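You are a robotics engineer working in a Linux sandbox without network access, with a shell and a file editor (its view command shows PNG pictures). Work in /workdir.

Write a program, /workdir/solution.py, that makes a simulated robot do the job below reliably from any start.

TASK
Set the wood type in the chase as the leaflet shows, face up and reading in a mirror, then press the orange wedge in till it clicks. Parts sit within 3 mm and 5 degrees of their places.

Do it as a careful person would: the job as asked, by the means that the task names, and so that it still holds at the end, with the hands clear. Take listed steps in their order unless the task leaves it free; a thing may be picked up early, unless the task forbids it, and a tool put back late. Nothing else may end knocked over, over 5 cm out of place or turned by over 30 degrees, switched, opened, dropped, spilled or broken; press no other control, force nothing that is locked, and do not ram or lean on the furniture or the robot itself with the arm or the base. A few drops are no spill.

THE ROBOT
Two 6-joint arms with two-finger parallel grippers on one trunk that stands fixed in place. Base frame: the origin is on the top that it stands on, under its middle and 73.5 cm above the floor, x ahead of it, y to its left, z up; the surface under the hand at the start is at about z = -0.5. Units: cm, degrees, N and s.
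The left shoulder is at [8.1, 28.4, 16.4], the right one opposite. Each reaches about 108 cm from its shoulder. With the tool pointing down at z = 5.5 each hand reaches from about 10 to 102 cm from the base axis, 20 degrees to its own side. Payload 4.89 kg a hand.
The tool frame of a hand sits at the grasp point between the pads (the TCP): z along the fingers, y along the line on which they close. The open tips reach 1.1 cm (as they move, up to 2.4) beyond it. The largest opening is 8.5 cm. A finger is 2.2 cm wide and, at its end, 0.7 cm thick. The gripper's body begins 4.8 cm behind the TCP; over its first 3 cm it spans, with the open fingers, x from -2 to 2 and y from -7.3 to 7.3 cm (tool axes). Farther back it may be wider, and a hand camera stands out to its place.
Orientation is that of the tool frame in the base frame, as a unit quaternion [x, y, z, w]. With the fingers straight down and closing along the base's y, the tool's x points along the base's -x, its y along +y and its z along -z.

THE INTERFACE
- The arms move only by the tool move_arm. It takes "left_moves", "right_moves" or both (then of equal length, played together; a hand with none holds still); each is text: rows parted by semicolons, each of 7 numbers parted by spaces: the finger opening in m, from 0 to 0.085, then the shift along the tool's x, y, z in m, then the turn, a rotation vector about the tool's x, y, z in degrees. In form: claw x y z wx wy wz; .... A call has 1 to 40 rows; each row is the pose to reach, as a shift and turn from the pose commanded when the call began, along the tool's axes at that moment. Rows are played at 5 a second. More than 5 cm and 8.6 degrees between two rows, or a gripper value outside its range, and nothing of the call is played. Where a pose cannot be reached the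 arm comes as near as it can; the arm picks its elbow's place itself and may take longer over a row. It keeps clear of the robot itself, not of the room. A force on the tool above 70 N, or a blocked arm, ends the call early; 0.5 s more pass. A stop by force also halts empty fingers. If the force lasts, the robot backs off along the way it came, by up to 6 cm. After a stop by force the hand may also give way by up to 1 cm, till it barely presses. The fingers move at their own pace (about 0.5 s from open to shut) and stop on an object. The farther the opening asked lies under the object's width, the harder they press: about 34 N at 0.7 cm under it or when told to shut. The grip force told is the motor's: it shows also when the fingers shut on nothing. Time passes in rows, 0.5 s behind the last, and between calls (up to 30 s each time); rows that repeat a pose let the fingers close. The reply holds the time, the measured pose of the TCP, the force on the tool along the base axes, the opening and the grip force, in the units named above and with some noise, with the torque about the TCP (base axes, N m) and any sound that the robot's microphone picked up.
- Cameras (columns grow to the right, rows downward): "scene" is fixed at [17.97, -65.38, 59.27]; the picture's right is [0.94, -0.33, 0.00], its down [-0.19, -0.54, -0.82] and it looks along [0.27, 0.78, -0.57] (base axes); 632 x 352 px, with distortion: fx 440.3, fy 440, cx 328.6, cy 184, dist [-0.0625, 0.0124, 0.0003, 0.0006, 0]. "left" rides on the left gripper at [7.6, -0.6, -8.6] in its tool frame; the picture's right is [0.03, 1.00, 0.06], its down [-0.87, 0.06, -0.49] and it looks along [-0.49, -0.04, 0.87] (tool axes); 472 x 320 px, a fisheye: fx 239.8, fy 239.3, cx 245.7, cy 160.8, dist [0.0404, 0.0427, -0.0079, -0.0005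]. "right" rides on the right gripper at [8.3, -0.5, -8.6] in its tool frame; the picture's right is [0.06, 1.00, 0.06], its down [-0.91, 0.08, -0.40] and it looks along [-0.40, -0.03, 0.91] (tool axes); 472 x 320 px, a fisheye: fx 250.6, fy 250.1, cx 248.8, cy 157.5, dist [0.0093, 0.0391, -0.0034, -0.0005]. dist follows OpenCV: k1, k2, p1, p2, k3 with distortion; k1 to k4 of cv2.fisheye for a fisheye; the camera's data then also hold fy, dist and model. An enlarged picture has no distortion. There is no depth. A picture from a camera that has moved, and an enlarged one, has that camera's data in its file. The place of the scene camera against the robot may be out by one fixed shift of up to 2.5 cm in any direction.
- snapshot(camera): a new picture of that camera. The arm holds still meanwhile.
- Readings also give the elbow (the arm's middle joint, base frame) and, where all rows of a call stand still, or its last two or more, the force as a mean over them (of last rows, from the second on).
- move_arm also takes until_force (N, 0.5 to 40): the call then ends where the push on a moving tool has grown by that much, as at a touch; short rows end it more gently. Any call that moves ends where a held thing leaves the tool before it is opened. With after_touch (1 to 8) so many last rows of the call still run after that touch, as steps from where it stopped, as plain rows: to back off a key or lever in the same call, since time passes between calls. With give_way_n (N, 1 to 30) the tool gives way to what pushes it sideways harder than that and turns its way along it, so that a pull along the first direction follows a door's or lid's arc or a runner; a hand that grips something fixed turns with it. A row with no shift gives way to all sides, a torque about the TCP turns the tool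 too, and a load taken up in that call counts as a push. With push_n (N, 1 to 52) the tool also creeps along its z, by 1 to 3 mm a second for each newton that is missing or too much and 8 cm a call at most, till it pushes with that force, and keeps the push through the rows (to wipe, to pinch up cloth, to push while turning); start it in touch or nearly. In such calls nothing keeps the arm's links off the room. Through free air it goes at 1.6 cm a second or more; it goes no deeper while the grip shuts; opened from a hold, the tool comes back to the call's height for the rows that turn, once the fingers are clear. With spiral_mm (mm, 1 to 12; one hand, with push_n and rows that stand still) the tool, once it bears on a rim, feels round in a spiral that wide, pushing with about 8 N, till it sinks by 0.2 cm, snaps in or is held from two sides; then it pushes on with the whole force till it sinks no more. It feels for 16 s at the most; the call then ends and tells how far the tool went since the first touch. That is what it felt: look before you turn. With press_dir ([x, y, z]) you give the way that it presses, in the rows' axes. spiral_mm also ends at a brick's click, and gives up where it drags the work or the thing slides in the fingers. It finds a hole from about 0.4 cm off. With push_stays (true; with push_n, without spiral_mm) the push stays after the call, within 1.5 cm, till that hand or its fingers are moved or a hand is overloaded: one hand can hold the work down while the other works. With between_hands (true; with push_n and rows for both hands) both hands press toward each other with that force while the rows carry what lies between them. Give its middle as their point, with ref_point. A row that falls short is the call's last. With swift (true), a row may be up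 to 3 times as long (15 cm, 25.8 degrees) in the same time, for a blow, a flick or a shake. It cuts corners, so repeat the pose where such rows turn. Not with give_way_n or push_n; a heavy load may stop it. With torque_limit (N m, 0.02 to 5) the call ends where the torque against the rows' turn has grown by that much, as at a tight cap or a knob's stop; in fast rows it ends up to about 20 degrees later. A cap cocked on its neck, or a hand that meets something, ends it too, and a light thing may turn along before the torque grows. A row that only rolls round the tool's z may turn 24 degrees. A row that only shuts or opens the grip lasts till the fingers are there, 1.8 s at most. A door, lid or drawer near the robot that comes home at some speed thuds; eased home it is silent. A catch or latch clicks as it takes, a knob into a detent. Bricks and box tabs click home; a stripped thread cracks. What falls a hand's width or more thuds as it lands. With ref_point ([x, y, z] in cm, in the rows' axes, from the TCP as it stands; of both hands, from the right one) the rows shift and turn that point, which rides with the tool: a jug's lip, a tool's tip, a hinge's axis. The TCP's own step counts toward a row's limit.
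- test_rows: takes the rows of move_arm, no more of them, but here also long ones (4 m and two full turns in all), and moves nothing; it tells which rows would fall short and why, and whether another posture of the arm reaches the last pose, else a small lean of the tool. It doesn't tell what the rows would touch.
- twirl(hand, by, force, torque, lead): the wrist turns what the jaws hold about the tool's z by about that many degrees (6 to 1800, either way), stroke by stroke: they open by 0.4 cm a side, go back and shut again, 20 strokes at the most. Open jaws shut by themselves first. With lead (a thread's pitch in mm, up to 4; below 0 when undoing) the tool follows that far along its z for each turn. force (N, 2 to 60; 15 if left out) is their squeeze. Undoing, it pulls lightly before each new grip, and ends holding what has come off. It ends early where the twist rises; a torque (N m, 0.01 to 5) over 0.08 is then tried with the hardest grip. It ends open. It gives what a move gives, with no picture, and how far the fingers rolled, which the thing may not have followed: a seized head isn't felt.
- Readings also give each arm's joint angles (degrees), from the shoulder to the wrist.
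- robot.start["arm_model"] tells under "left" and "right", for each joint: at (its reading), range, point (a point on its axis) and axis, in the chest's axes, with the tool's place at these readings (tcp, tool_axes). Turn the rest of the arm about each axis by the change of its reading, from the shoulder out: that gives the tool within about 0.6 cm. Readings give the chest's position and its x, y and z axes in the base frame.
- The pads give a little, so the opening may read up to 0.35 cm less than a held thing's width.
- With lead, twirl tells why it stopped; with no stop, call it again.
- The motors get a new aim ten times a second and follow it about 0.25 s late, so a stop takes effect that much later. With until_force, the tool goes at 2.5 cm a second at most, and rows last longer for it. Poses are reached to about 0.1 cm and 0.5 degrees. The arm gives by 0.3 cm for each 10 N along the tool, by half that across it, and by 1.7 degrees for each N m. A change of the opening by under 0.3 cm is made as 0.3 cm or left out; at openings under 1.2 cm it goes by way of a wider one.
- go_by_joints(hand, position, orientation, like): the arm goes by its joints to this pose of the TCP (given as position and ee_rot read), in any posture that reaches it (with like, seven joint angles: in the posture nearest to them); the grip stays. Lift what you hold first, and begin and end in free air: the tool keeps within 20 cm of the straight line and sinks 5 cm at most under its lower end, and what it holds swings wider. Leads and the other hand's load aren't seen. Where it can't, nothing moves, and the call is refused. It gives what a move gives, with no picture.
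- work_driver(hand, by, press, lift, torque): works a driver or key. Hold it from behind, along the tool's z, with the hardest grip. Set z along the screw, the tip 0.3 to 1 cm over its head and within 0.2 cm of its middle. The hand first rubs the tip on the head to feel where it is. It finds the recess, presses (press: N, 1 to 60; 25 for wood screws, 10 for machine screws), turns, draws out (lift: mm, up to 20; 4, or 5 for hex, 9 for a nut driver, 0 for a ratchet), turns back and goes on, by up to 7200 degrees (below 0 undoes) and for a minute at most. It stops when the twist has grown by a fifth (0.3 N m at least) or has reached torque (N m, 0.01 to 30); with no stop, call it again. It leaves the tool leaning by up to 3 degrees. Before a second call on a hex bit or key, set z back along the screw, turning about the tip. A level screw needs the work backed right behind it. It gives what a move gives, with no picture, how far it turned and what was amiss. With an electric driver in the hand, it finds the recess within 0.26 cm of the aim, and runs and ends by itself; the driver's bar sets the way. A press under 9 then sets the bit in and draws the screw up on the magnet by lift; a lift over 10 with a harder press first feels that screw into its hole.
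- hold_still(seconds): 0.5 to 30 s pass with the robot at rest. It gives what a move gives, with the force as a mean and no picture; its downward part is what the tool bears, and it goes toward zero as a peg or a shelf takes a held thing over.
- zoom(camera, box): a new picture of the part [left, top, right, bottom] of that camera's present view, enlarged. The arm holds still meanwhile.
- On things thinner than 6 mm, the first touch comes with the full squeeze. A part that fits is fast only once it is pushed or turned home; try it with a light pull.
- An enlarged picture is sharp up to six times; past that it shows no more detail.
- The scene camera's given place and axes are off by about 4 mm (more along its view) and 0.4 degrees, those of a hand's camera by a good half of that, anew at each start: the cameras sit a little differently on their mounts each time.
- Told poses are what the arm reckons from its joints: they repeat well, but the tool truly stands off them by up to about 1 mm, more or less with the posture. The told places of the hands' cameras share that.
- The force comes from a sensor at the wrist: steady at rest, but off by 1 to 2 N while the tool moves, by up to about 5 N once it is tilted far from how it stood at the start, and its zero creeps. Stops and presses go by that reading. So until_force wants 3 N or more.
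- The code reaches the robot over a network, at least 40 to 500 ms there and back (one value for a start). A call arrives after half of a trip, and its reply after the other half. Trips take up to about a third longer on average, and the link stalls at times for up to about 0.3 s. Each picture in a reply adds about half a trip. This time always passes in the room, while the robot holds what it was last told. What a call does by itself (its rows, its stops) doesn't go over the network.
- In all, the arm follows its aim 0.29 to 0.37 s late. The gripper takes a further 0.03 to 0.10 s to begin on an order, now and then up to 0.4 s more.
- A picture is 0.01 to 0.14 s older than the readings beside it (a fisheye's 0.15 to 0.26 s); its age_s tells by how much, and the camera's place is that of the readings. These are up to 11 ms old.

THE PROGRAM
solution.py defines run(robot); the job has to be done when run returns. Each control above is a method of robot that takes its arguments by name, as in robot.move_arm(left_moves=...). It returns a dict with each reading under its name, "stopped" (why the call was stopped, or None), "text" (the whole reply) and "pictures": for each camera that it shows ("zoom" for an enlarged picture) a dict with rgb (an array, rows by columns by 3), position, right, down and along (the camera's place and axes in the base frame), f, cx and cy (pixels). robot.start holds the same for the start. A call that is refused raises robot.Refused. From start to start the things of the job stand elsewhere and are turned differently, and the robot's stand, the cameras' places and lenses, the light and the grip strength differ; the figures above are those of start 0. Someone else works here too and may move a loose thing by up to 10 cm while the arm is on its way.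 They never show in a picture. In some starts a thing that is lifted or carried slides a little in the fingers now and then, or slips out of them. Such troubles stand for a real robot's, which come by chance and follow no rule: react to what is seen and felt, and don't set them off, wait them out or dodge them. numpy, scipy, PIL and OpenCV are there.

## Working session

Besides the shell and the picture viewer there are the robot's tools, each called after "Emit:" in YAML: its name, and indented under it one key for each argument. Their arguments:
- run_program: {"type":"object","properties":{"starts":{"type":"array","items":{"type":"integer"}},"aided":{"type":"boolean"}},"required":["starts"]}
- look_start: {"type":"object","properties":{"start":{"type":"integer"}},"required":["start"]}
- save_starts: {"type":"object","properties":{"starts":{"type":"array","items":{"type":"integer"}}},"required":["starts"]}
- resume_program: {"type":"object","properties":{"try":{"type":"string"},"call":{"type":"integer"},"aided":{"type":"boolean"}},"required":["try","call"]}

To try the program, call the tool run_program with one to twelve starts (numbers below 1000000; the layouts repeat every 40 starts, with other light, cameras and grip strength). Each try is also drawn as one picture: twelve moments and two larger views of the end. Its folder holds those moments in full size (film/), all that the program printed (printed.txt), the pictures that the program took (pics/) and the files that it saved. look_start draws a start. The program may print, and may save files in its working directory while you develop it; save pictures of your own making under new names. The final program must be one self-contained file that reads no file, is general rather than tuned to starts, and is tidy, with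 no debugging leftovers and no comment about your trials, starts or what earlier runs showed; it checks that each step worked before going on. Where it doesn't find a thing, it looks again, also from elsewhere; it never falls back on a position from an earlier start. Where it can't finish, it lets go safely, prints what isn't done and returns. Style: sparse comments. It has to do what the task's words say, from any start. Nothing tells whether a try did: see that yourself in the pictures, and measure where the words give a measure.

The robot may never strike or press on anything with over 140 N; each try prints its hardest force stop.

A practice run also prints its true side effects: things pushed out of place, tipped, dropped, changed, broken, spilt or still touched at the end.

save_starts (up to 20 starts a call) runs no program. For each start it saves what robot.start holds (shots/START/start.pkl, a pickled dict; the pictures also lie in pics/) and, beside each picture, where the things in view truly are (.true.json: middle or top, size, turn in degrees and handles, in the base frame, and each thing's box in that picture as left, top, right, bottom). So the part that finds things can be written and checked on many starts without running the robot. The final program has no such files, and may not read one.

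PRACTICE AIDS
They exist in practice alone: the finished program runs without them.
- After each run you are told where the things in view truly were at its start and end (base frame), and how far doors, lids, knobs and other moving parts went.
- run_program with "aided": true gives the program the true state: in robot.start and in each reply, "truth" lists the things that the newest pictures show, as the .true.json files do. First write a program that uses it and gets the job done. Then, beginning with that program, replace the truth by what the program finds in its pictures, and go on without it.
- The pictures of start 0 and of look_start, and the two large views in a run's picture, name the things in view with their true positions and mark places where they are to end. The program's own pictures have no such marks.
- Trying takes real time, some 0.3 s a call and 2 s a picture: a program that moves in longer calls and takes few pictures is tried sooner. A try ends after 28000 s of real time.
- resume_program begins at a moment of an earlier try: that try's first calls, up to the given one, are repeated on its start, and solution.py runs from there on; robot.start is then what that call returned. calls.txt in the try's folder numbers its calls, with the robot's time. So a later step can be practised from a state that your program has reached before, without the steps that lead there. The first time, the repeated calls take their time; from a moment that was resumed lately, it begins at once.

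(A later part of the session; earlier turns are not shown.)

Emit:
run_program:
  starts: [143,144,145,146,147,148,149,150,151,152,153,154]

```text
start 143: the program ran to its end; ended at 715 s after 428 calls; force stops 0; side effects: none; picture: runs/033_start143/film.png
truly, at the start (base frame, cm): letter t type block middle [23.6, -16.1, 0.6], turned 13.0 degrees; letter h type block middle [15.2, 23.7, 0.6], turned -86.0 degrees; letter a type block middle [36.2, -2.0, 0.6], turned 132.0 degrees; letter n type block middle [45.4, -13.9, 0.6], turned -49.0 degrees; letter k type block middle [42.1, -6.4, 0.6], turned -158.0 degrees; heart type block middle [32.4, 5.1, 0.6], turned 47.0 degrees; letter y type block middle [14.6, 3.8, 0.6], turned 20.0 degrees; letter o type block middle [46.0, -2.2, 0.6], turned -166.0 degrees; letter u type block middle [41.7, 6.0, 0.6], turned 123.0 degrees; lock wedge middle [10.4, 22.0, 0.2], turned -176.0 degrees; type leaflet middle [57.5, 13.1, 13.6], turned -78.0 degrees; blue ribbon spool middle [46.2, -37.9, 3.1], turned 136.0 degrees; red ribbon spool middle [50.8, -42.3, 3.2], turned 136.0 degrees; yellow ribbon spool middle [41.9, -33.8, 3.0], turned -44.0 degrees; spool rest middle [46.5, -38.2, 0.3], turned -44.0 degrees; dispenser leaflet middle [70.7, -50.5, 13.6], turned -78.0 degrees
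truly, at the end (base frame, cm): letter t type block middle [28.4, -3.2, 1.4], turned -78.0 degrees; letter h type block middle [27.9, -1.1, 1.4], turned 102.0 degrees; letter a type block middle [27.5, 1.1, 1.4], turned -78.0 degrees; letter n type block middle [27.0, 3.4, 1.4], turned 102.0 degrees; letter k type block middle [26.5, 5.6, 1.4], turned -78.0 degrees; heart type block middle [26.0, 8.0, 1.4], turned -78.0 degrees; letter y type block middle [25.5, 10.4, 1.4], turned -78.0 degrees; letter o type block middle [25.1, 12.6, 1.4], turned 102.0 degrees; letter u type block middle [24.6, 14.8, 1.4], turned -78.0 degrees; lock wedge middle [24.2, 16.8, 1.4], turned -79.0 degrees
The H block needs another try: it left the fingers.
The H block needs another try: it was not gripped.
The H block needs another try: it was not where it had been.
The U block needs another try: it left the fingers.
The line is set and the wedge has clicked in.

start 144: the program ran to its end; ended at 625 s after 360 calls; force stops 0; side effects: none; picture: runs/033_start144/film.png
truly, at the start (base frame, cm): letter t type block middle [38.7, 5.7, 0.2], turned -125.0 degrees; letter h type block middle [26.3, 21.8, 0.2], turned 9.0 degrees; letter a type block middle [13.5, 25.8, 0.2], turned 25.0 degrees; letter n type block middle [42.2, -24.7, 0.2], turned -20.0 degrees; letter k type block middle [37.3, -3.7, 0.2], turned 136.0 degrees; heart type block middle [13.0, -12.0, 0.2], turned -113.0 degrees; letter y type block middle [54.7, 23.6, 0.2], turned 20.0 degrees; letter o type block middle [31.3, -15.6, 0.2], turned -54.0 degrees; letter u type block middle [40.0, -14.0, 0.2], turned 48.0 degrees; lock wedge middle [17.1, -25.0, -0.1], turned -137.0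 degrees; type leaflet middle [61.1, -3.2, 13.1], turned -96.0 degrees; letter e type block middle [45.3, 33.3, 0.3], turned -37.0 degrees; letter l type block middle [33.2, -20.7, 0.6], turned -78.0 degrees; yellow ribbon spool middle [38.9, -39.3, 2.3], turned 44.0 degrees
truly, at the end (base frame, cm): letter t type block middle [29.5, -7.9, 1.0], turned -98.0 degrees; letter h type block middle [29.7, -5.7, 1.0], turned -98.0 degrees; letter a type block middle [30.0, -3.5, 1.0], turned -98.0 degrees; letter n type block middle [30.3, -1.2, 1.0], turned 82.0 degrees; letter k type block middle [30.6, 1.0, 1.0], turned -98.0 degrees; heart type block middle [31.0, 3.4, 1.0], turned -98.0 degrees; letter y type block middle [31.3, 5.8, 1.0], turned -98.0 degrees; letter o type block middle [31.6, 8.0, 1.0], turned -98.0 degrees; letter u type block middle [31.9, 10.3, 1.0], turned -98.0 degrees; lock wedge middle [32.1, 12.2, 1.0], turned 82.0 degrees
The line is set and the wedge has clicked in.

start 145: the program ran to its end; ended at 779 s after 462 calls; force stops 0; side effects: none; picture: runs/033_start145/film.png
truly, at the start (base frame, cm): letter t type block middle [13.2, -19.0, 0.3], turned 80.0 degrees; letter h type block middle [20.6, 21.5, 0.3], turned 84.0 degrees; letter a type block middle [13.1, 2.7, 0.3], turned -26.0 degrees; letter n type block middle [16.2, -12.8, 0.3], turned 108.0 degrees; letter k type block middle [16.3, -2.0, 0.3], turned -133.0 degrees; letter y type block middle [11.9, 7.9, 0.3], turned 32.0 degrees; letter o type block middle [11.5, -4.9, 0.3], turned -138.0 degrees; letter u type block middle [10.1, 14.9, 0.3], turned -89.0 degrees; lock wedge middle [29.2, -4.9, -0.1], turned -11.0 degrees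; type leaflet middle [46.0, 10.9, 12.6], turned -92.0 degrees; letter l type block middle [34.3, -27.3, 0.2], turned -78.0 degrees; yellow ribbon spool middle [38.9, -41.2, 2.8], turned -112.0 degrees; blue ribbon spool middle [36.9, -46.1, 2.7], turned -112.0 degrees; letter e type block middle [26.2, 26.9, 0.6], turned -141.0 degrees; spool rest middle [36.8, -46.5, 0.0], turned -112.0 degrees; dispenser cheek middle [25.9, -40.7, 2.9], turned 41.0 degrees
truly, at the end (base frame, cm): letter t type block middle [22.3, -7.1, 1.1], turned -87.0 degrees; letter h type block middle [22.2, -4.9, 1.1], turned -87.0 degrees; letter a type block middle [22.1, -2.6, 1.1], turned -87.0 degrees; letter n type block middle [22.0, -0.2, 1.1], turned -87.0 degrees; letter k type block middle [21.9, 2.0, 1.1], turned -87.0 degrees; heart type block middle [21.8, 4.5, 1.1], turned -87.0 degrees; letter y type block middle [21.7, 7.0, 1.1], turned -87.0 degrees; letter o type block middle [21.6, 9.3, 1.1], turned 93.0 degrees; letter u type block middle [21.5, 11.5, 1.1], turned -87.0 degrees; lock wedge middle [21.4, 13.6, 1.1], turned -87.0 degrees
The heart block needs another try: it left the fingers.
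The Y block needs another try: it was not gripped.
The Y block needs another try: it was not where it had been.
The line is set and the wedge has clicked in.

start 146: the program ran to its end; ended at 577 s after 333 calls; force stops 0; side effects: none; picture: runs/033_start146/film.png
truly, at the start (base frame, cm): letter t type block middle [17.7, 3.5, 0.2], turned 31.0 degrees; letter h type block middle [16.2, 14.2, 0.2], turned 173.0 degrees; letter a type block middle [13.9, -2.5, 0.2], turned 155.0 degrees; letter n type block middle [16.0, 23.7, 0.2], turned 32.0 degrees; letter k type block middle [26.6, 22.7, 0.2], turned 61.0 degrees; heart type block middle [38.2, 18.5, 0.2], turned -147.0 degrees; letter y type block middle [21.7, 15.5, 0.2], turned 101.0 degrees; letter o type block middle [22.2, -15.2, 0.2], turned 162.0 degrees; letter u type block middle [20.6, 8.9, 0.2], turned -163.0 degrees; lock wedge middle [40.1, -10.9, -0.1], turned 24.0 degrees; letter e type block middle [41.0, 30.6, 0.0], turned 36.0 degrees; type leaflet middle [57.8, -3.1, 11.9], turned -96.0 degrees; letter l type block middle [29.3, -21.6, 0.2], turned -134.0 degrees
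truly, at the end (base frame, cm): letter t type block middle [26.5, -4.2, 1.0], turned -96.0 degrees; letter h type block middle [26.6, -2.1, 1.0], turned -96.0 degrees; letter a type block middle [26.9, 0.0, 1.0], turned -96.0 degrees; letter n type block middle [27.1, 2.3, 1.0], turned -96.0 degrees; letter k type block middle [27.4, 4.4, 1.0], turned -96.0 degrees; heart type block middle [27.6, 6.7, 1.0], turned -96.0 degrees; letter y type block middle [27.8, 9.1, 1.0], turned -96.0 degrees; letter o type block middle [28.1, 11.2, 1.0], turned -96.0 degrees; letter u type block middle [28.3, 13.4, 1.0], turned -96.0 degrees; lock wedge middle [28.5, 15.3, 1.0], turned 84.0 degrees
The line is set and the wedge has clicked in.

start 147: the program ran to its end; ended at 734 s after 418 calls; force stops 0; side effects: none; picture: runs/033_start147/film.png
truly, at the start (base frame, cm): letter t type block middle [34.7, 14.9, 0.2], turned -111.0 degrees; letter h type block middle [15.9, -19.8, 0.2], turned -162.0 degrees; letter a type block middle [18.9, 32.4, 0.2], turned 165.0 degrees; letter n type block middle [12.5, -14.9, 0.2], turned 9.0 degrees; letter k type block middle [38.5, 18.5, 0.2], turned 172.0 degrees; heart type block middle [46.7, 35.3, 0.2], turned 23.0 degrees; letter y type block middle [16.0, -3.0, 0.2], turned 26.0 degrees; letter o type block middle [36.8, 8.7, 0.2], turned -91.0 degrees; letter u type block middle [27.6, 35.8, 0.2], turned -136.0 degrees; lock wedge middle [19.0, 23.8, -0.1], turned 110.0 degrees; type leaflet middle [55.8, -2.2, 11.5], turned -92.0 degrees; letter e type block middle [37.8, 35.4, 0.3], turned -75.0 degrees; letter l type block middle [32.9, -15.3, 0.2], turned -32.0 degrees; yellow ribbon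 spool middle [43.1, -28.7, 2.6], turned -112.0 degrees
truly, at the end (base frame, cm): letter t type block middle [28.0, 1.5, 1.0], turned -93.0 degrees; letter h type block middle [28.0, 3.5, 1.0], turned 87.0 degrees; letter a type block middle [28.2, 5.7, 1.0], turned -93.0 degrees; letter n type block middle [28.3, 7.9, 1.0], turned -93.0 degrees; letter k type block middle [28.4, 10.0, 1.0], turned -93.0 degrees; heart type block middle [28.6, 12.4, 1.0], turned -93.0 degrees; letter y type block middle [28.7, 14.7, 1.0], turned -93.0 degrees; letter o type block middle [28.8, 16.8, 1.0], turned 87.0 degrees; letter u type block middle [28.9, 19.0, 1.0], turned -93.0 degrees; lock wedge middle [29.0, 20.8, 1.0], turned 87.0 degrees
The H block needs another try: it was not gripped.
The H block needs another try: it was not where it had been.
The line is set and the wedge has clicked in.

start 148: the program ran to its end; ended at 642 s after 350 calls; force stops 0; side effects: none; picture: runs/033_start148/film.png
truly, at the start (base frame, cm): letter t type block middle [35.0, 12.3, 0.4], turned -19.0 degrees; letter h type block middle [39.9, 2.1, 0.4], turned 54.0 degrees; letter a type block middle [26.2, 14.0, 0.4], turned 83.0 degrees; letter n type block middle [45.8, 9.6, 0.4], turned 24.0 degrees; letter k type block middle [21.4, -1.7, 0.4], turned 55.0 degrees; heart type block middle [29.7, 27.6, 0.4], turned 92.0 degrees; letter y type block middle [37.1, -21.1, 0.4], turned -117.0 degrees; letter o type block middle [18.5, 7.3, 0.4], turned 17.0 degrees; letter u type block middle [23.6, -17.6, 0.4], turned -111.0 degrees; lock wedge middle [18.8, -11.0, 0.0], turned -93.0 degrees; yellow ribbon spool middle [41.0, -40.9, 2.9],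 turned 67.0 degrees; blue ribbon spool middle [38.6, -46.3, 2.6], turned -113.0 degrees; letter l type block middle [32.6, -33.9, 0.4], turned -53.0 degrees; spool rest middle [38.5, -46.7, 0.2], turned -113.0 degrees; red ribbon spool middle [36.1, -52.1, 2.9], turned 67.0 degrees; dispenser cheek middle [25.6, -42.2, 2.8], turned -57.0 degrees
truly, at the end (base frame, cm): letter t type block middle [26.6, -11.6, 1.2], turned -95.0 degrees; letter h type block middle [26.9, -9.5, 1.2], turned -95.0 degrees; letter a type block middle [27.0, -7.2, 1.2], turned -95.0 degrees; letter n type block middle [27.3, -5.0, 1.2], turned -95.0 degrees; letter k type block middle [27.4, -2.8, 1.2], turned -95.0 degrees; heart type block middle [27.7, -0.3, 1.2], turned -95.0 degrees; letter y type block middle [27.9, 2.1, 1.2], turned -95.0 degrees; letter o type block middle [28.1, 4.3, 1.2], turned -95.0 degrees; letter u type block middle [28.3, 6.6, 1.2], turned -95.0 degrees; lock wedge middle [28.4, 8.5, 1.2], turned -95.0 degrees
The line is set and the wedge has clicked in.

start 149: the program ran to its end; ended at 1039 s after 561 calls; force stops 0; side effects: none; picture: runs/033_start149/film.png
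truly, at the start (base frame, cm): letter t type block middle [27.3, 25.6, 1.1], turned -71.0 degrees; letter h type block middle [39.3, 14.3, 1.1], turned -12.0 degrees; letter a type block middle [16.2, 31.2, 1.1], turned 156.0 degrees; letter n type block middle [14.0, 25.1, 1.1], turned -68.0 degrees; letter k type block middle [30.4, 9.7, 1.1], turned 95.0 degrees; heart type block middle [31.6, 22.8, 1.1], turned 12.0 degrees; letter y type block middle [11.9, 17.2, 1.1], turned -174.0 degrees; letter o type block middle [32.4, 42.2, 1.1], turned 61.0 degrees; letter u type block middle [29.3, -17.1, 1.1], turned -140.0 degrees; lock wedge middle [39.2, 4.1, 0.8], turned -21.0 degrees; type leaflet middle [54.8, 19.8, 13.1], turned -76.0 degrees; letter e type block middle [25.4, 37.6, 1.5], turned -25.0 degrees; letter l type block middle [36.7, -17.4, 1.1], turned -57.0 degrees; yellow ribbon spool middle [43.1, -25.9, 3.6], turned 106.0 degrees; dispenser cheek middle [33.5, -30.8, 3.6], turned -5.0 degrees; blue ribbon spool middle [44.7, -31.5, 4.0], turned 106.0 degrees
truly, at the end (base frame, cm): letter t type block middle [25.8, 2.8, 1.9], turned -76.0 degrees; letter h type block middle [25.3, 4.8, 1.9], turned 104.0 degrees; letter a type block middle [24.8, 6.9, 1.9], turned -76.0 degrees; letter n type block middle [24.2, 9.1, 1.9], turned 104.0 degrees; letter k type block middle [23.6, 11.2, 1.9], turned -76.0 degrees; heart type block middle [23.1, 13.5, 1.9], turned -76.0 degrees; letter y type block middle [22.5, 15.8, 1.9], turned -76.0 degrees; letter o type block middle [22.0, 18.0, 1.9], turned -76.0 degrees; letter u type block middle [21.4, 20.1, 1.9], turned -76.0 degrees; lock wedge middle [21.0, 22.0, 1.9], turned -76.0 degrees
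The H block needs another try: it slid in the fingers.
The A block needs another try: it was not where it had been.
The A block needs another try: it left the fingers.
The A block needs another try: it left the fingers.
The wedge block needs another try: it was not where it had been.
The line is set and the wedge has clicked in.

start 150: the program ran to its end; ended at 590 s after 337 calls; force stops 0; side effects: none; picture: runs/033_start150/film.png
truly, at the start (base frame, cm): letter t type block middle [39.2, -11.8, 0.4], turned 106.0 degrees; letter h type block middle [38.3, 38.4, 0.4], turned 178.0 degrees; letter a type block middle [49.3, 29.5, 0.4], turned -15.0 degrees; letter n type block middle [14.2, 6.2, 0.4], turned -17.0 degrees; letter k type block middle [32.1, -14.1, 0.4], turned 148.0 degrees; heart type block middle [35.6, 15.9, 0.4], turned -77.0 degrees; letter y type block middle [36.4, 21.9, 0.4], turned 65.0 degrees; letter o type block middle [37.6, 3.0, 0.4], turned 180.0 degrees; letter u type block middle [34.7, -4.6, 0.4], turned -54.0 degrees; lock wedge middle [42.5, -5.8, 0.1], turned 146.0 degrees; letter e type block middle [33.4, 28.1, 0.8], turned -90.0 degrees; type leaflet middle [61.1, -3.9, 12.4], turned -92.0 degrees; letter l type block middle [33.4, -22.3, 0.5], turned -37.0 degrees; yellow ribbon spool middle [37.5, -37.5, 2.7], turned 88.0 degrees; blue ribbon spool middle [37.2, -43.3, 2.9], turned 88.0 degrees; spool rest middle [37.2, -43.7, 0.2], turned -92.0 degrees
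truly, at the end (base frame, cm): letter t type block middle [28.1, -7.2, 1.2], turned -92.0 degrees; letter h type block middle [28.1, -5.2, 1.2], turned 88.0 degrees; letter a type block middle [28.2, -3.0, 1.2], turned -92.0 degrees; letter n type block middle [28.3, -0.9, 1.2], turned 88.0 degrees; letter k type block middle [28.3, 1.2, 1.2], turned -92.0 degrees; heart type block middle [28.4, 3.5, 1.2], turned -92.0 degrees; letter y type block middle [28.5, 5.8, 1.2], turned -92.0 degrees; letter o type block middle [28.5, 7.9, 1.2], turned 88.0 degrees; letter u type block middle [28.6, 10.0, 1.2], turned -92.0 degrees; lock wedge middle [28.6, 11.9, 1.2], turned 89.0 degrees
The line is set and the wedge has clicked in.

start 151: the program ran to its end; ended at 672 s after 368 calls; force stops 0; side effects: none; picture: runs/033_start151/film.png
truly, at the start (base frame, cm): letter t type block middle [45.2, 56.6, 0.3], turned -112.0 degrees; letter h type block middle [21.3, 43.8, 0.3], turned -30.0 degrees; letter a type block middle [27.8, 67.9, 0.3], turned 174.0 degrees; letter n type block middle [52.2, 63.4, 0.3], turned 60.0 degrees; letter k type block middle [48.8, 44.0, 0.3], turned -158.0 degrees; heart type block middle [58.9, 68.7, 0.3], turned 129.0 degrees; letter y type block middle [28.1, 56.5, 0.3], turned 179.0 degrees; letter o type block middle [49.6, 71.2, 0.3], turned -49.0 degrees; letter u type block middle [30.3, 49.0, 0.3], turned -26.0 degrees; lock wedge middle [39.7, 36.6, -0.1], turned -140.0 degrees; red ribbon spool middle [37.9, 5.7, 2.7], turned -116.0 degrees; blue ribbon spool middle [40.4, 10.9, 2.7], turned -116.0 degrees; yellow ribbon spool middle [42.7, 15.8, 3.1], turned -116.0 degrees; spool rest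 middle [40.2, 10.6, 0.1], turned -116.0 degrees; dispenser cheek middle [29.2, 17.1, 2.6], turned 30.0 degrees; dispenser cheek middle [33.4, 19.5, 2.6], turned 30.0 degrees
truly, at the end (base frame, cm): letter t type block middle [37.6, 46.8, 1.1], turned -100.0 degrees; letter h type block middle [38.0, 48.9, 1.1], turned 80.0 degrees; letter a type block middle [38.4, 51.1, 1.1], turned -100.0 degrees; letter n type block middle [38.8, 53.4, 1.1], turned -100.0 degrees; letter k type block middle [39.3, 55.6, 1.1], turned -100.0 degrees; heart type block middle [39.7, 58.1, 1.1], turned -100.0 degrees; letter y type block middle [40.1, 60.5, 1.1], turned -100.0 degrees; letter o type block middle [40.5, 62.8, 1.1], turned 80.0 degrees; letter u type block middle [41.0, 65.0, 1.1], turned -100.0 degrees; lock wedge middle [41.3, 67.0, 1.1], turned -100.0 degrees
The H block needs another try: it was not where it had been.
The line is set and the wedge has clicked in.

start 152: the program ran to its end; ended at 738 s after 431 calls; force stops 0; side effects: none; picture: runs/033_start152/film.png
truly, at the start (base frame, cm): letter t type block middle [13.9, -16.3, 0.6], turned -114.0 degrees; letter h type block middle [18.0, 39.9, 0.6], turned -77.0 degrees; letter a type block middle [31.6, 28.1, 0.6], turned -109.0 degrees; letter n type block middle [13.1, -2.2, 0.6], turned 120.0 degrees; letter k type block middle [27.7, -18.2, 0.6], turned -78.0 degrees; heart type block middle [19.8, 15.6, 0.6], turned 12.0 degrees; letter y type block middle [32.4, 19.6, 0.6], turned 23.0 degrees; letter o type block middle [37.6, 7.6, 0.6], turned -21.0 degrees; letter u type block middle [43.8, -2.3, 0.6], turned 142.0 degrees; lock wedge middle [28.2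, -22.5, 0.2], turned -101.0 degrees; type leaflet middle [57.5, 12.8, 12.4], turned -79.0 degrees; yellow ribbon spool middle [48.3, -32.3, 2.9], turned 102.0 degrees; letter l type block middle [44.7, -19.6, 0.6], turned -92.0 degrees; blue ribbon spool middle [49.5, -38.2, 2.6], turned 102.0 degrees; letter e type block middle [24.5, 33.3, 0.6], turned -17.0 degrees; spool rest middle [49.6, -38.6, 0.3], turned -78.0 degrees
truly, at the end (base frame, cm): letter t type block middle [29.9, -4.0, 1.4], turned -79.0 degrees; letter h type block middle [29.6, -1.9, 1.4], turned 101.0 degrees; letter a type block middle [29.1, 0.4, 1.4], turned -79.0 degrees; letter n type block middle [28.7, 2.7, 1.4], turned -79.0 degrees; letter k type block middle [28.3, 4.9, 1.4], turned -79.0 degrees; heart type block middle [27.8, 7.4, 1.4], turned -79.0 degrees; letter y type block middle [27.4, 9.8, 1.4], turned -79.0 degrees; letter o type block middle [26.9, 12.1, 1.4], turned 101.0 degrees; letter u type block middle [26.5, 14.3, 1.4], turned -79.0 degrees; lock wedge middle [26.1, 16.3, 1.4], turned -79.0 degrees
The H block needs another try: no clear way for the right arm.
The H block needs another try: no clear way for the right arm.
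The H block needs another try: it was not gripped.
The H block needs another try: no clear way for the right arm.
The H block needs another try: it was not gripped.
The H block needs another try: it was not gripped.
The line is set and the wedge has clicked in.

start 153: the program ran to its end; ended at 699 s after 387 calls; force stops 0; side effects: none; picture: runs/033_start153/film.png
truly, at the start (base frame, cm): letter t type block middle [30.5, 7.9, 0.3], turned 12.0 degrees; letter h type block middle [37.1, -8.6, 0.3], turned -53.0 degrees; letter a type block middle [40.3, -3.9, 0.3], turned -59.0 degrees; letter n type block middle [18.7, -1.4, 0.3], turned -109.0 degrees; letter k type block middle [34.1, 3.3, 0.3], turned 155.0 degrees; heart type block middle [14.0, 27.3, 0.3], turned 110.0 degrees; letter y type block middle [41.6, 5.7, 0.3], turned 174.0 degrees; letter o type block middle [30.8, 23.9, 0.3], turned -81.0 degrees; letter u type block middle [13.1, -6.0, 0.3], turned 161.0 degrees; lock wedge middle [12.3, 8.3, 0.0], turned -105.0 degrees; type leaflet middle [57.5, 5.3, 13.6], turned -89.0 degrees; yellow ribbon spool middle [39.3, -34.1, 3.0], turned -82.0 degrees; blue ribbon spool middle [40.2, -39.8, 3.1], turned -82.0 degrees; letter l type block middle [36.7, -27.7, 0.4], turned -92.0 degrees; spool rest middle [40.2, -40.2, 0.2], turned -82.0 degrees; red ribbon spool middle [41.0, -46.0, 2.7], turned 98.0 degrees
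truly, at the end (base frame, cm): letter t type block middle [25.7, -4.2, 1.1], turned -89.0 degrees; letter h type block middle [25.7, -2.2, 1.1], turned 91.0 degrees; letter a type block middle [25.7, -0.1, 1.1], turned -89.0 degrees; letter n type block middle [25.6, 2.1, 1.1], turned 91.0 degrees; letter k type block middle [25.6, 4.2, 1.1], turned -89.0 degrees; heart type block middle [25.5, 6.6, 1.1], turned -89.0 degrees; letter y type block middle [25.5, 8.9, 1.1], turned -89.0 degrees; letter o type block middle [25.4, 11.0, 1.1], turned 91.0 degrees; letter u type block middle [25.4, 13.1, 1.1], turned -89.0 degrees; lock wedge middle [25.4, 15.0, 1.1], turned 91.0 degrees
The heart block needs another try: it left the fingers.
The line is set and the wedge has clicked in.

start 154: the program ran to its end; ended at 893 s after 412 calls; force stops 0; side effects: none; picture: runs/033_start154/film.png
truly, at the start (base frame, cm): letter t type block middle [39.0, -7.7, 0.7], turned 71.0 degrees; letter h type block middle [18.2, 9.9, 0.7], turned -59.0 degrees; letter a type block middle [20.2, -12.8, 0.7], turned 166.0 degrees; letter n type block middle [19.6, 36.3, 0.7], turned 171.0 degrees; letter k type block middle [47.7, 4.0, 0.7], turned -5.0 degrees; heart type block middle [39.5, 24.2, 0.7], turned -103.0 degrees; letter y type block middle [30.6, -16.6, 0.7], turned 149.0 degrees; letter o type block middle [17.3, -5.0, 0.7], turned -100.0 degrees; letter u type block middle [36.1, -3.6, 0.7], turned 43.0 degrees; lock wedge middle [12.4, 0.2, 0.4], turned 15.0 degrees; type leaflet middle [60.5, 6.1, 13.4], turned -88.0 degrees; yellow ribbon spool middle [44.4, -31.0, 3.4], turned -116.0 degrees; blue ribbon spool middle [42.0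, -36.0, 3.2], turned -116.0 degrees; red ribbon spool middle [39.5, -41.3, 2.9], turned -116.0 degrees; spool rest middle [41.9, -36.3, 0.5], turned -116.0 degrees; dispenser leaflet middle [60.8, -59.8, 13.4], turned -88.0 degrees
truly, at the end (base frame, cm): letter t type block middle [28.6, -4.4, 1.4], turned -89.0 degrees; letter h type block middle [28.5, -2.4, 1.4], turned 91.0 degrees; letter a type block middle [28.5, -0.4, 1.4], turned -89.0 degrees; letter n type block middle [28.4, 1.8, 1.4], turned -89.0 degrees; letter k type block middle [28.4, 3.8, 1.4], turned -89.0 degrees; heart type block middle [28.3, 6.1, 1.4], turned -89.0 degrees; letter y type block middle [28.3, 8.3, 1.4], turned -89.0 degrees; letter o type block middle [28.2, 10.4, 1.4], turned 91.0 degrees; letter u type block middle [28.2, 12.4, 1.4], turned -89.0 degrees; lock wedge middle [28.1, 14.2, 1.4], turned -89.0 degrees
The wedge block needs another try: it was not gripped.
The wedge block needs another try: it was not where it had been.
The line is set and the wedge has clicked in.
```

```bash
cd /workdir && python3 lg.py 033 | cut -c1-1300
```

```text
033_start143 right 6 1.0|ex wedge 0.84|H! stopped in row 4 (right hand): the held thing left the tool; the commanded pose is now th|LOST H it left the fingers|search H|TROUBLE H it was not gripped|LOST H moved|search H|hold N 0.73/0.73|U! stopped in row 11 (right hand): the held thing left the tool; the commanded pose is now t|SHORT right [36.28, 8.97, 7.67] [24.31, 15.99, 7.66]|LOST U it left the fingers|search U|U:rR0|FINAL [] -0.19..-0.11 press 11.7
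033_start144 left 6 1.0|ex wedge 0.99|A:lR28|Y:lR15|FINAL [] -0.07..-0.0 press 47.3
033_start145 right 6 1.0|ex wedge 0.96|T:rR15|K:rR0|heart:rR15|heart! stopped in row 6 (right hand): the held thing left the tool; the commanded pose is now th|SHORT right [29.03, 7.53, 7.27] [21.75, 5.27, 7.31]|LOST heart it left the fingers|search heart|Y:rR15|TROUBLE Y it was not gripped|Y:rR15|LOST Y moved|search Y|wedge down [[-0.05, 0.04, 0.75]|FINAL [] -0.09..-0.0 press 22.9
033_start146 left 6 1.0|ex wedge 0.94|N:lR15|FINAL [] -0.06..0.0 press 3.4
033_start147 right 6 1.0|ex wedge 0.93|H:rR15|TROUBLE H it was not gripped|H:rR15|LOST H moved|search H|H:rR15|A:rR28|U:rR15|FINAL [] -0.05..0.02 press 49.5
033_start148 right 6 1.0|ex wedge 0.98|H down [[-0.7, 0.01, 0.99]|A:rR0|Y down [[-0.73, 0.09, 0.96]|FINAL [] -0.08..0.01 press 31.2
033_start149 right 6 1.0|ex wedge 0.99|hold H 0.48/0.93 SLID [0.08, -0.0, -0.67, -0.16, 2.04, 0.01]|TROUBLE H it slid in the fingers|A:rR40|LOST A moved|search A|A:rR50|v|A! stopped in row 11 (right hand): the held thing left the tool; the commanded pose is now t|SHORT right [20.05, 3.56, 8.16] [24.53, 7.92, 8.17]|LOST A it left the fingers|search A|ex A 0.82 up [-0.01, 1.0, 0.02]|A:rR1|A! stopped in row 7 (right hand): the held thing left the tool; the commanded pose is now th|SHORT right [35.98, -1.0, 8.65] [35.92, -0.97, 8.61]|LOST A it left the fingers|search A|ex A 0.79 up [-1.0, -0.01, 0.03]|ex E 0.69 up [-0.0, 0.01, -1.0]|A:rR36|flip 0.0/0.0|LOST wedge moved|search wedge|ex wedge 0.96|FINAL [] -0.03..0.03 press 16.9
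033_start150 right 6 1.0|ex wedge 0.99|hold N 0.73/0.8|hold K 0.73/0.73|FINAL [] -0.06..0.01 press 31.6
033_start151 left 6 1.0|ex wedge 0.98|T:lR0|H:lR28|LOST H moved|search H|H:lR28|heart down [[-0.71, -0.01, 0.98]|hold U 0.73/0.73|FINAL [] -0.03..0.05 press 8.8
033_start152 right 6 1.0|ex wedge 0.87|H:rR50!|v|v|v|v|v|v|v|v|v|v|v|v|v|v|v|v|v|NOROUTE right [29.86, -3.7, 9.43] [19.11, 33.88, 5.52]|TROUBLE H no clear way for the right arm|H:rR50!|v|v|v|v|v|v|v|v|v|v|v|v|v|v|v|v|v|NOROUTE right [29.86, -3.7, 9.43] [19.11, 33.88, 5.52]|TROUBLE H no clear way for the right arm|H:rR40!|H! meet the robot's body; short by 0.5 cm and 0.0 degrees)"]|TROUBLE H it was not gripped|H:rR40!|v|v|v|v|v|v|v|v|v|v|v|v|v|v|v|v|NOROUTE right [48.0, -32.22, 54.18] [19.14, 34.88, 6.51]|TROUBLE H no clear way for the right arm|H:rR28!|H! meet the robot's body; short by 0.4 cm and 0.0 degrees)"]|TROUBLE H it was not gripped|H:rR28!|H! meet the robot's body; short by 0.4 cm and 0.0 degrees)"]|TROUBLE H it was not gripped|H:lR50!|H! meet the robot's body; short by 0.5 cm and 0.0 degrees)"]|K down [[-0.68, -0.0, 0.88]|K down [[-0.74, 0.02, 0.84]|K! None {'the right tool went since the first touch': [0.07, -0.4, -0.02]} []|K spiral[-0.29, -0.03, -0.05]|FINAL [] -0.04..0.02 press 12.9
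033_start153 right 6 1.0|ex wedge 0.97|hold N 0.74/0.75|heart! stopped in row 12 (right hand): the held thing left the tool; the commanded pose is now t|SHORT right [18.09, 20.22, 7.32] [25.55, 7.36, 7.25]|LOST heart it left the fingers|search heart|FINAL [] -0.07..0.02 press 46.5
033_start154 left 6 1.0|ex wedge 0.97|N:lR28|hold N 0.8/1.0 SLID [0.2, -0.03, -0.27, 0.12, 20.34, -0.01]|TROUBLE wedge it was not gripped|flip 0.01/0.03|LOST wedge moved|search wedge|ex wedge 0.91|FINAL [] -0.01..0.05 press 21.2
```

```bash
cd /workdir && grep -v vetoed runs/033_start152/log.txt | sed -n 1,95p | cut -c1-260
```

```text
chase left 0.62 0.94 [28.27, 5.29, 1.3] 0.9
arrow -61.73
seen {'U': (0.66, 43.9, -1.6), 'T': (0.73, 13.6, -16.8), 'L': (0.73, 44.3, -20.2), 'N': (0.66, 12.7, -2.7), 'K': (0.64, 27.5, -18.9), 'heart': (0.79, 19.6, 15.0), 'Y': (0.7, 32.3, 19.0), 'A': (0.66, 31.5, 27.6)}
touch 0.21 [0.3, 0.1, 1.0] vision -0.31
arrow 506.92
calibrated right 6 1.0 [28.03, 6.03, 1.24] -79.35 1.0286 table -0.61 [0.46, 0.16, 0.32, -0.03, 0.12, -0.01] 2 [-0.4, -0.09, -0.03, -0.01, 0.22, -0.47]
seen {'U': (0.85, 44.1, -2.3), 'A': (0.94, 31.5, 28.1), 'Y': (0.9, 32.4, 19.7), 'H': (0.83, 17.6, 39.8), 'E': (0.84, 24.3, 33.4), 'T': (0.86, 13.8, -16.3), 'L': (0.87, 44.7, -19.6), 'K': (0.86, 27.7, -18.2), 'heart': (0.9, 19.7, 15.6), 'O': (0.87, 37.6, 7.5), 
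wedge lumps [[29.03, -22.97, 0.14], [31.53, -6.97, 0.64], [47.53, 18.53, 0.64]]
 circle right [29.03, -22.97, 0.14] 21.0 4 4
 examine wedge [29.03, -22.97, 0.14] 0.87 1.27 [28.17, -22.49, 0.3] 1.03 up [1.0, -0.0, -0.0]
T right seat at [13.85, -16.29, 0.49] tilt 0.0 dare 0.0 t 127.7
 confirm T 0.89 0.82 1.0 [-0.02, 0.01, 0.01, -0.06, -0.13, -0.54]
 pick [0.05, -0.05, -0.06] w 3.08 3.09 48.5 [0.5, 0.1, 0.4]
 hold 0.93 [0.12, -0.01, -0.13, -0.17, -0.57, -0.21] rival 0.93 [0.15, -0.01, -0.16, -0.17, -0.6, -0.21] 
 down [-0.64, -0.03, 1.29] [-0.65, -0.02, 0.14] [0.4, -0.1, 0.6] 
 slide [0.14, -0.02, 0.13] floor [0.16, -0.0, -0.11]
 confirm T 0.85 0.85 1.0 [-0.0, -0.02, 0.03, -0.14, -0.08, -0.05]
H right [39.0, 14.0, 0.49] at [17.58, 39.8, 0.35] tilt 50.0 dare 2.0 t 163.6
NOROUTE right [29.86, -3.7, 9.43] [19.11, 33.88, 5.52]
TROUBLE H no clear way for the right arm
H right [42.0, 14.0, 0.49] at [17.58, 39.8, 0.35] tilt 50.0 dare 2.0 t 163.6
NOROUTE right [29.86, -3.7, 9.43] [19.11, 33.88, 5.52]
TROUBLE H no clear way for the right arm
H right [36.0, 14.0, 0.49] at [17.58, 39.8, 0.35] tilt 40.0 dare 2.0 t 163.6
 confirm H 1.0 0.91 1.0 [-0.02, -0.36, 0.05, 0.16, -0.0, -1.1]
  ! None {} ["right hand out of reach, approached as far as the arm can: row 3 (row 3: the arm would meet the robot's body; short by 0.5 cm and 0.0 degrees)"]
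 pick [-0.05, -0.01, -1.78] w 4.37 3.09 0.1 [1.1, -0.5, 0.0]
TROUBLE H it was not gripped
H right [36.0, 14.0, 0.49] at [17.93, 39.87, 0.4] tilt 40.0 dare 2.0 t 218.4
NOROUTE right [48.0, -32.22, 54.18] [19.14, 34.88, 6.51]
TROUBLE H no clear way for the right arm
H right [21.0, -1.0, 0.49] at [17.93, 39.87, 0.4] tilt 28.0 dare 2.0 t 237.3
 confirm H 0.97 0.9 1.0 [-0.02, -0.0, 0.05, 0.02, 0.03, 0.0]
  ! None {} ["right hand out of reach, approached as far as the arm can: row 1 (row 1: the arm would meet the robot's body; short by 0.4 cm and 0.0 degrees)"]
 pick [-0.03, 0.03, -2.87] w 4.37 3.09 0.1 [0.6, -0.2, 0.1]
TROUBLE H it was not gripped
H right [21.0, -1.0, 0.49] at [17.94, 39.85, 0.44] tilt 27.97 dare 2.0 t 271.6
 confirm H 0.71 0.72 1.0 [0.08, -0.01, 0.05, -0.01, -0.35, -0.14]
  ! None {} ["right hand out of reach, approached as far as the arm can: row 1 (row 1: the arm would meet the robot's body; short by 0.4 cm and 0.0 degrees)"]
 pick [0.05, 0.02, -2.76] w 4.37 3.09 0.0 [0.3, -0.5, 0.2]
TROUBLE H it was not gripped
H left [39.0, 20.0, 0.49] at [17.93, 39.93, 0.49] tilt 50.32 dare 2.0 t 257.0
 confirm H 0.94 0.87 1.0 [-0.01, 0.0, 0.04, -0.13, -0.26, 0.73]
  ! None {} ["left hand out of reach, approached as far as the arm can: row 6 (row 6: the arm would meet the robot's body; short by 0.5 cm and 0.0 degrees)"]
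 pick [0.04, -0.01, -0.49] w 3.11 3.09 51.0 [3.6, -2.9, -1.4]
 hold 0.99 [-0.01, 0.04, 0.04, -0.02, 0.27, -0.15] rival 1.0 [-0.02, 0.04, 0.05, 0.0, 0.49, -0.14] 
 put [0.03, -0.09, 0.11, -0.17, -0.18, 0.05] [3.5, -2.9, -1.5]
H right seat at [39.0, 20.0, 0.49] tilt 0.0 dare 0.0 t 319.3
 confirm H 0.92 0.87 1.0 [0.0, -0.04, 0.01, 0.1, -0.3, -0.7]
 pick [-0.03, -0.03, -0.03] w 3.08 3.09 51.0 [0.3, -0.5, 0.5]
 hold 0.97 [0.1, -0.01, -0.08, -0.18, -0.54, 0.02] rival 0.98 [0.12, -0.01, -0.1, -0.16, -0.58, 0.02] 
 down [-0.71, 0.07, 1.37] [-0.73, 0.04, 0.15] [0.0, -0.4, 0.4] 
 slide [0.08, 0.04, 0.18] floor [0.08, 0.03, -0.04]
 confirm H 0.92 0.82 1.0 [-0.03, 0.01, 0.07, -0.11, -0.19, 0.15]
A right seat at [31.46, 28.07, 0.65] tilt 0.0 dare 0.0 t 384.5
 confirm A 0.88 0.86 1.0 [-0.03, 0.09, -0.04, -0.04, -0.07, -0.82]
 pick [0.02, -0.0, 0.02] w 3.08 3.09 50.9 [0.5, -0.3, 0.8]
 hold 0.96 [0.1, -0.02, -0.21, -0.11, -0.86, -0.07] rival 0.95 [0.13, -0.02, -0.25, -0.1, -0.82, -0.05] 
 down [-0.73, 0.02, 1.31] [-0.72, 0.01, 0.14] [0.1, 0.0, 0.4] 
 slide [0.09, 0.02, 0.18] floor [0.06, 0.02, -0.03]
 confirm A 0.9 0.86 1.0 [-0.05, 0.0, 0.04, -0.08, -0.28, 0.69]
N right seat at [13.14, -2.24, 0.41] tilt 0.0 dare 0.0 t 413.7
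 confirm N 0.92 0.81 1.0 [0.1, 0.03, 0.04, 0.03, -0.36, 1.21]
 pick [-0.01, -0.0, 0.02] w 3.08 3.09 50.7 [0.6, 0.1, 0.8]
 hold 0.81 [0.08, -0.04, -0.0, -0.11, -1.1, -0.01] rival 0.74 [0.05, -0.03, 0.04, -0.27, -1.43, 0.05] 
 down [-0.67, 0.03, 1.34] [-0.67, 0.02, 0.21] [0.5, 0.2, 0.9] 
 slide [0.12, 0.0, 0.19] floor [0.08, -0.0, -0.01]
 confirm N 0.87 0.73 1.0 [-0.01, -0.01, 0.06, -0.09, -0.22, 0.36]
K right seat at [27.69, -18.23, 0.55] tilt 0.0 dare 0.0 t 452.7
 confirm K 0.91 0.76 1.0 [-0.03, 0.02, 0.0, 0.07, -0.21, 0.14]
 pick [-0.02, -0.0, -0.03] w 3.08 3.09 50.9 [0.3, 0.2, 0.7]
 hold 0.95 [0.07, -0.07, -0.09, -0.14, -0.76, 0.01] rival 0.94 [0.08, -0.07, -0.1, -0.11, -0.79, -0.01] 
 down [-0.69, 0.05, 1.33] [-0.68, -0.0, 0.88] [-0.7, 0.0, 0.0] RIM
 hold 0.95 [0.05, 0.03, -0.03, 0.01, 0.11, -0.19] rival 0.95 [0.06, 0.03, -0.04, 0.01, 0.12, -0.19] 
 down [-0.72, 0.07, 1.33] [-0.74, 0.02, 0.84] [-0.2, -0.8, 0.3] RIM
  ! None {'the right tool went since the first touch': [0.07, -0.4, -0.02]} []
 spiral [-0.29, -0.03, -0.05] [-0.9, -1.6, 8.3]
 slide [0.18, -0.03, -0.04] floor [0.16, -0.02, -0.05]
 confirm K 0.87 0.82 1.0 [-0.02, 0.01, 0.04, -0.1, -0.42, 0.57]
heart right seat at [19.74, 15.6, 0.45] tilt 0.0 dare 0.0 t 504.6
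 confirm heart 0.99 0.9 1.0 [0.01, 0.02, 0.04, -0.13, -0.5, -0.75]
 pick [-0.0, 0.03, 0.02] w 3.08 3.09 50.7 [0.8, -0.8, 1.1]
 hold 0.95 [0.1, -0.04, -0.03, -0.06, -0.21, -0.05] rival 0.95 [0.1, -0.04, -0.04, -0.08, -0.33, -0.04] 
 down [-0.61, -0.04, 1.36] [-0.65, -0.05, 0.17] [0.4, 0.4, 0.9] 
 slide [0.11, 0.02, 0.21] floor [0.1, 0.01, 0.0]
 confirm heart 0.91 0.91 1.0 [0.01, -0.0, 0.06, -0.06, -0.58, 0.09]
Y right seat at [32.42, 19.66, 0.65] tilt 0.0 dare 0.0 t 536.4
 confirm Y 0.88 0.88 1.0 [-0.09, -0.06, -0.05, -0.01, -0.27, -0.29]
 pick [0.02, -0.07, -0.02] w 3.08 3.09 51.3 [0.8, -0.2, 0.9]
 hold 0.91 [0.15, -0.06, -0.13, -0.2, -0.73, -0.01] rival 0.91 [0.19, -0.06, -0.18, -0.1, -0.62, -0.03] 
 down [-0.67, -0.01, 1.3] [-0.7, -0.01, 0.12] [-0.1, 0.3, 1.1] 
 slide [0.14, 0.0, 0.17] floor [0.11, -0.01, 0.02]
 confirm Y 0.91 0.88 1.0 [-0.01, 0.03, 0.07, -0.04, -0.55, -0.09]
O right seat at [37.62, 7.47, 0.44] tilt 0.0 dare 0.0 t 568.5
 confirm O 0.83 0.89 1.0 [0.11, -0.02, 0.03, 0.01, -0.18, -0.15]
```

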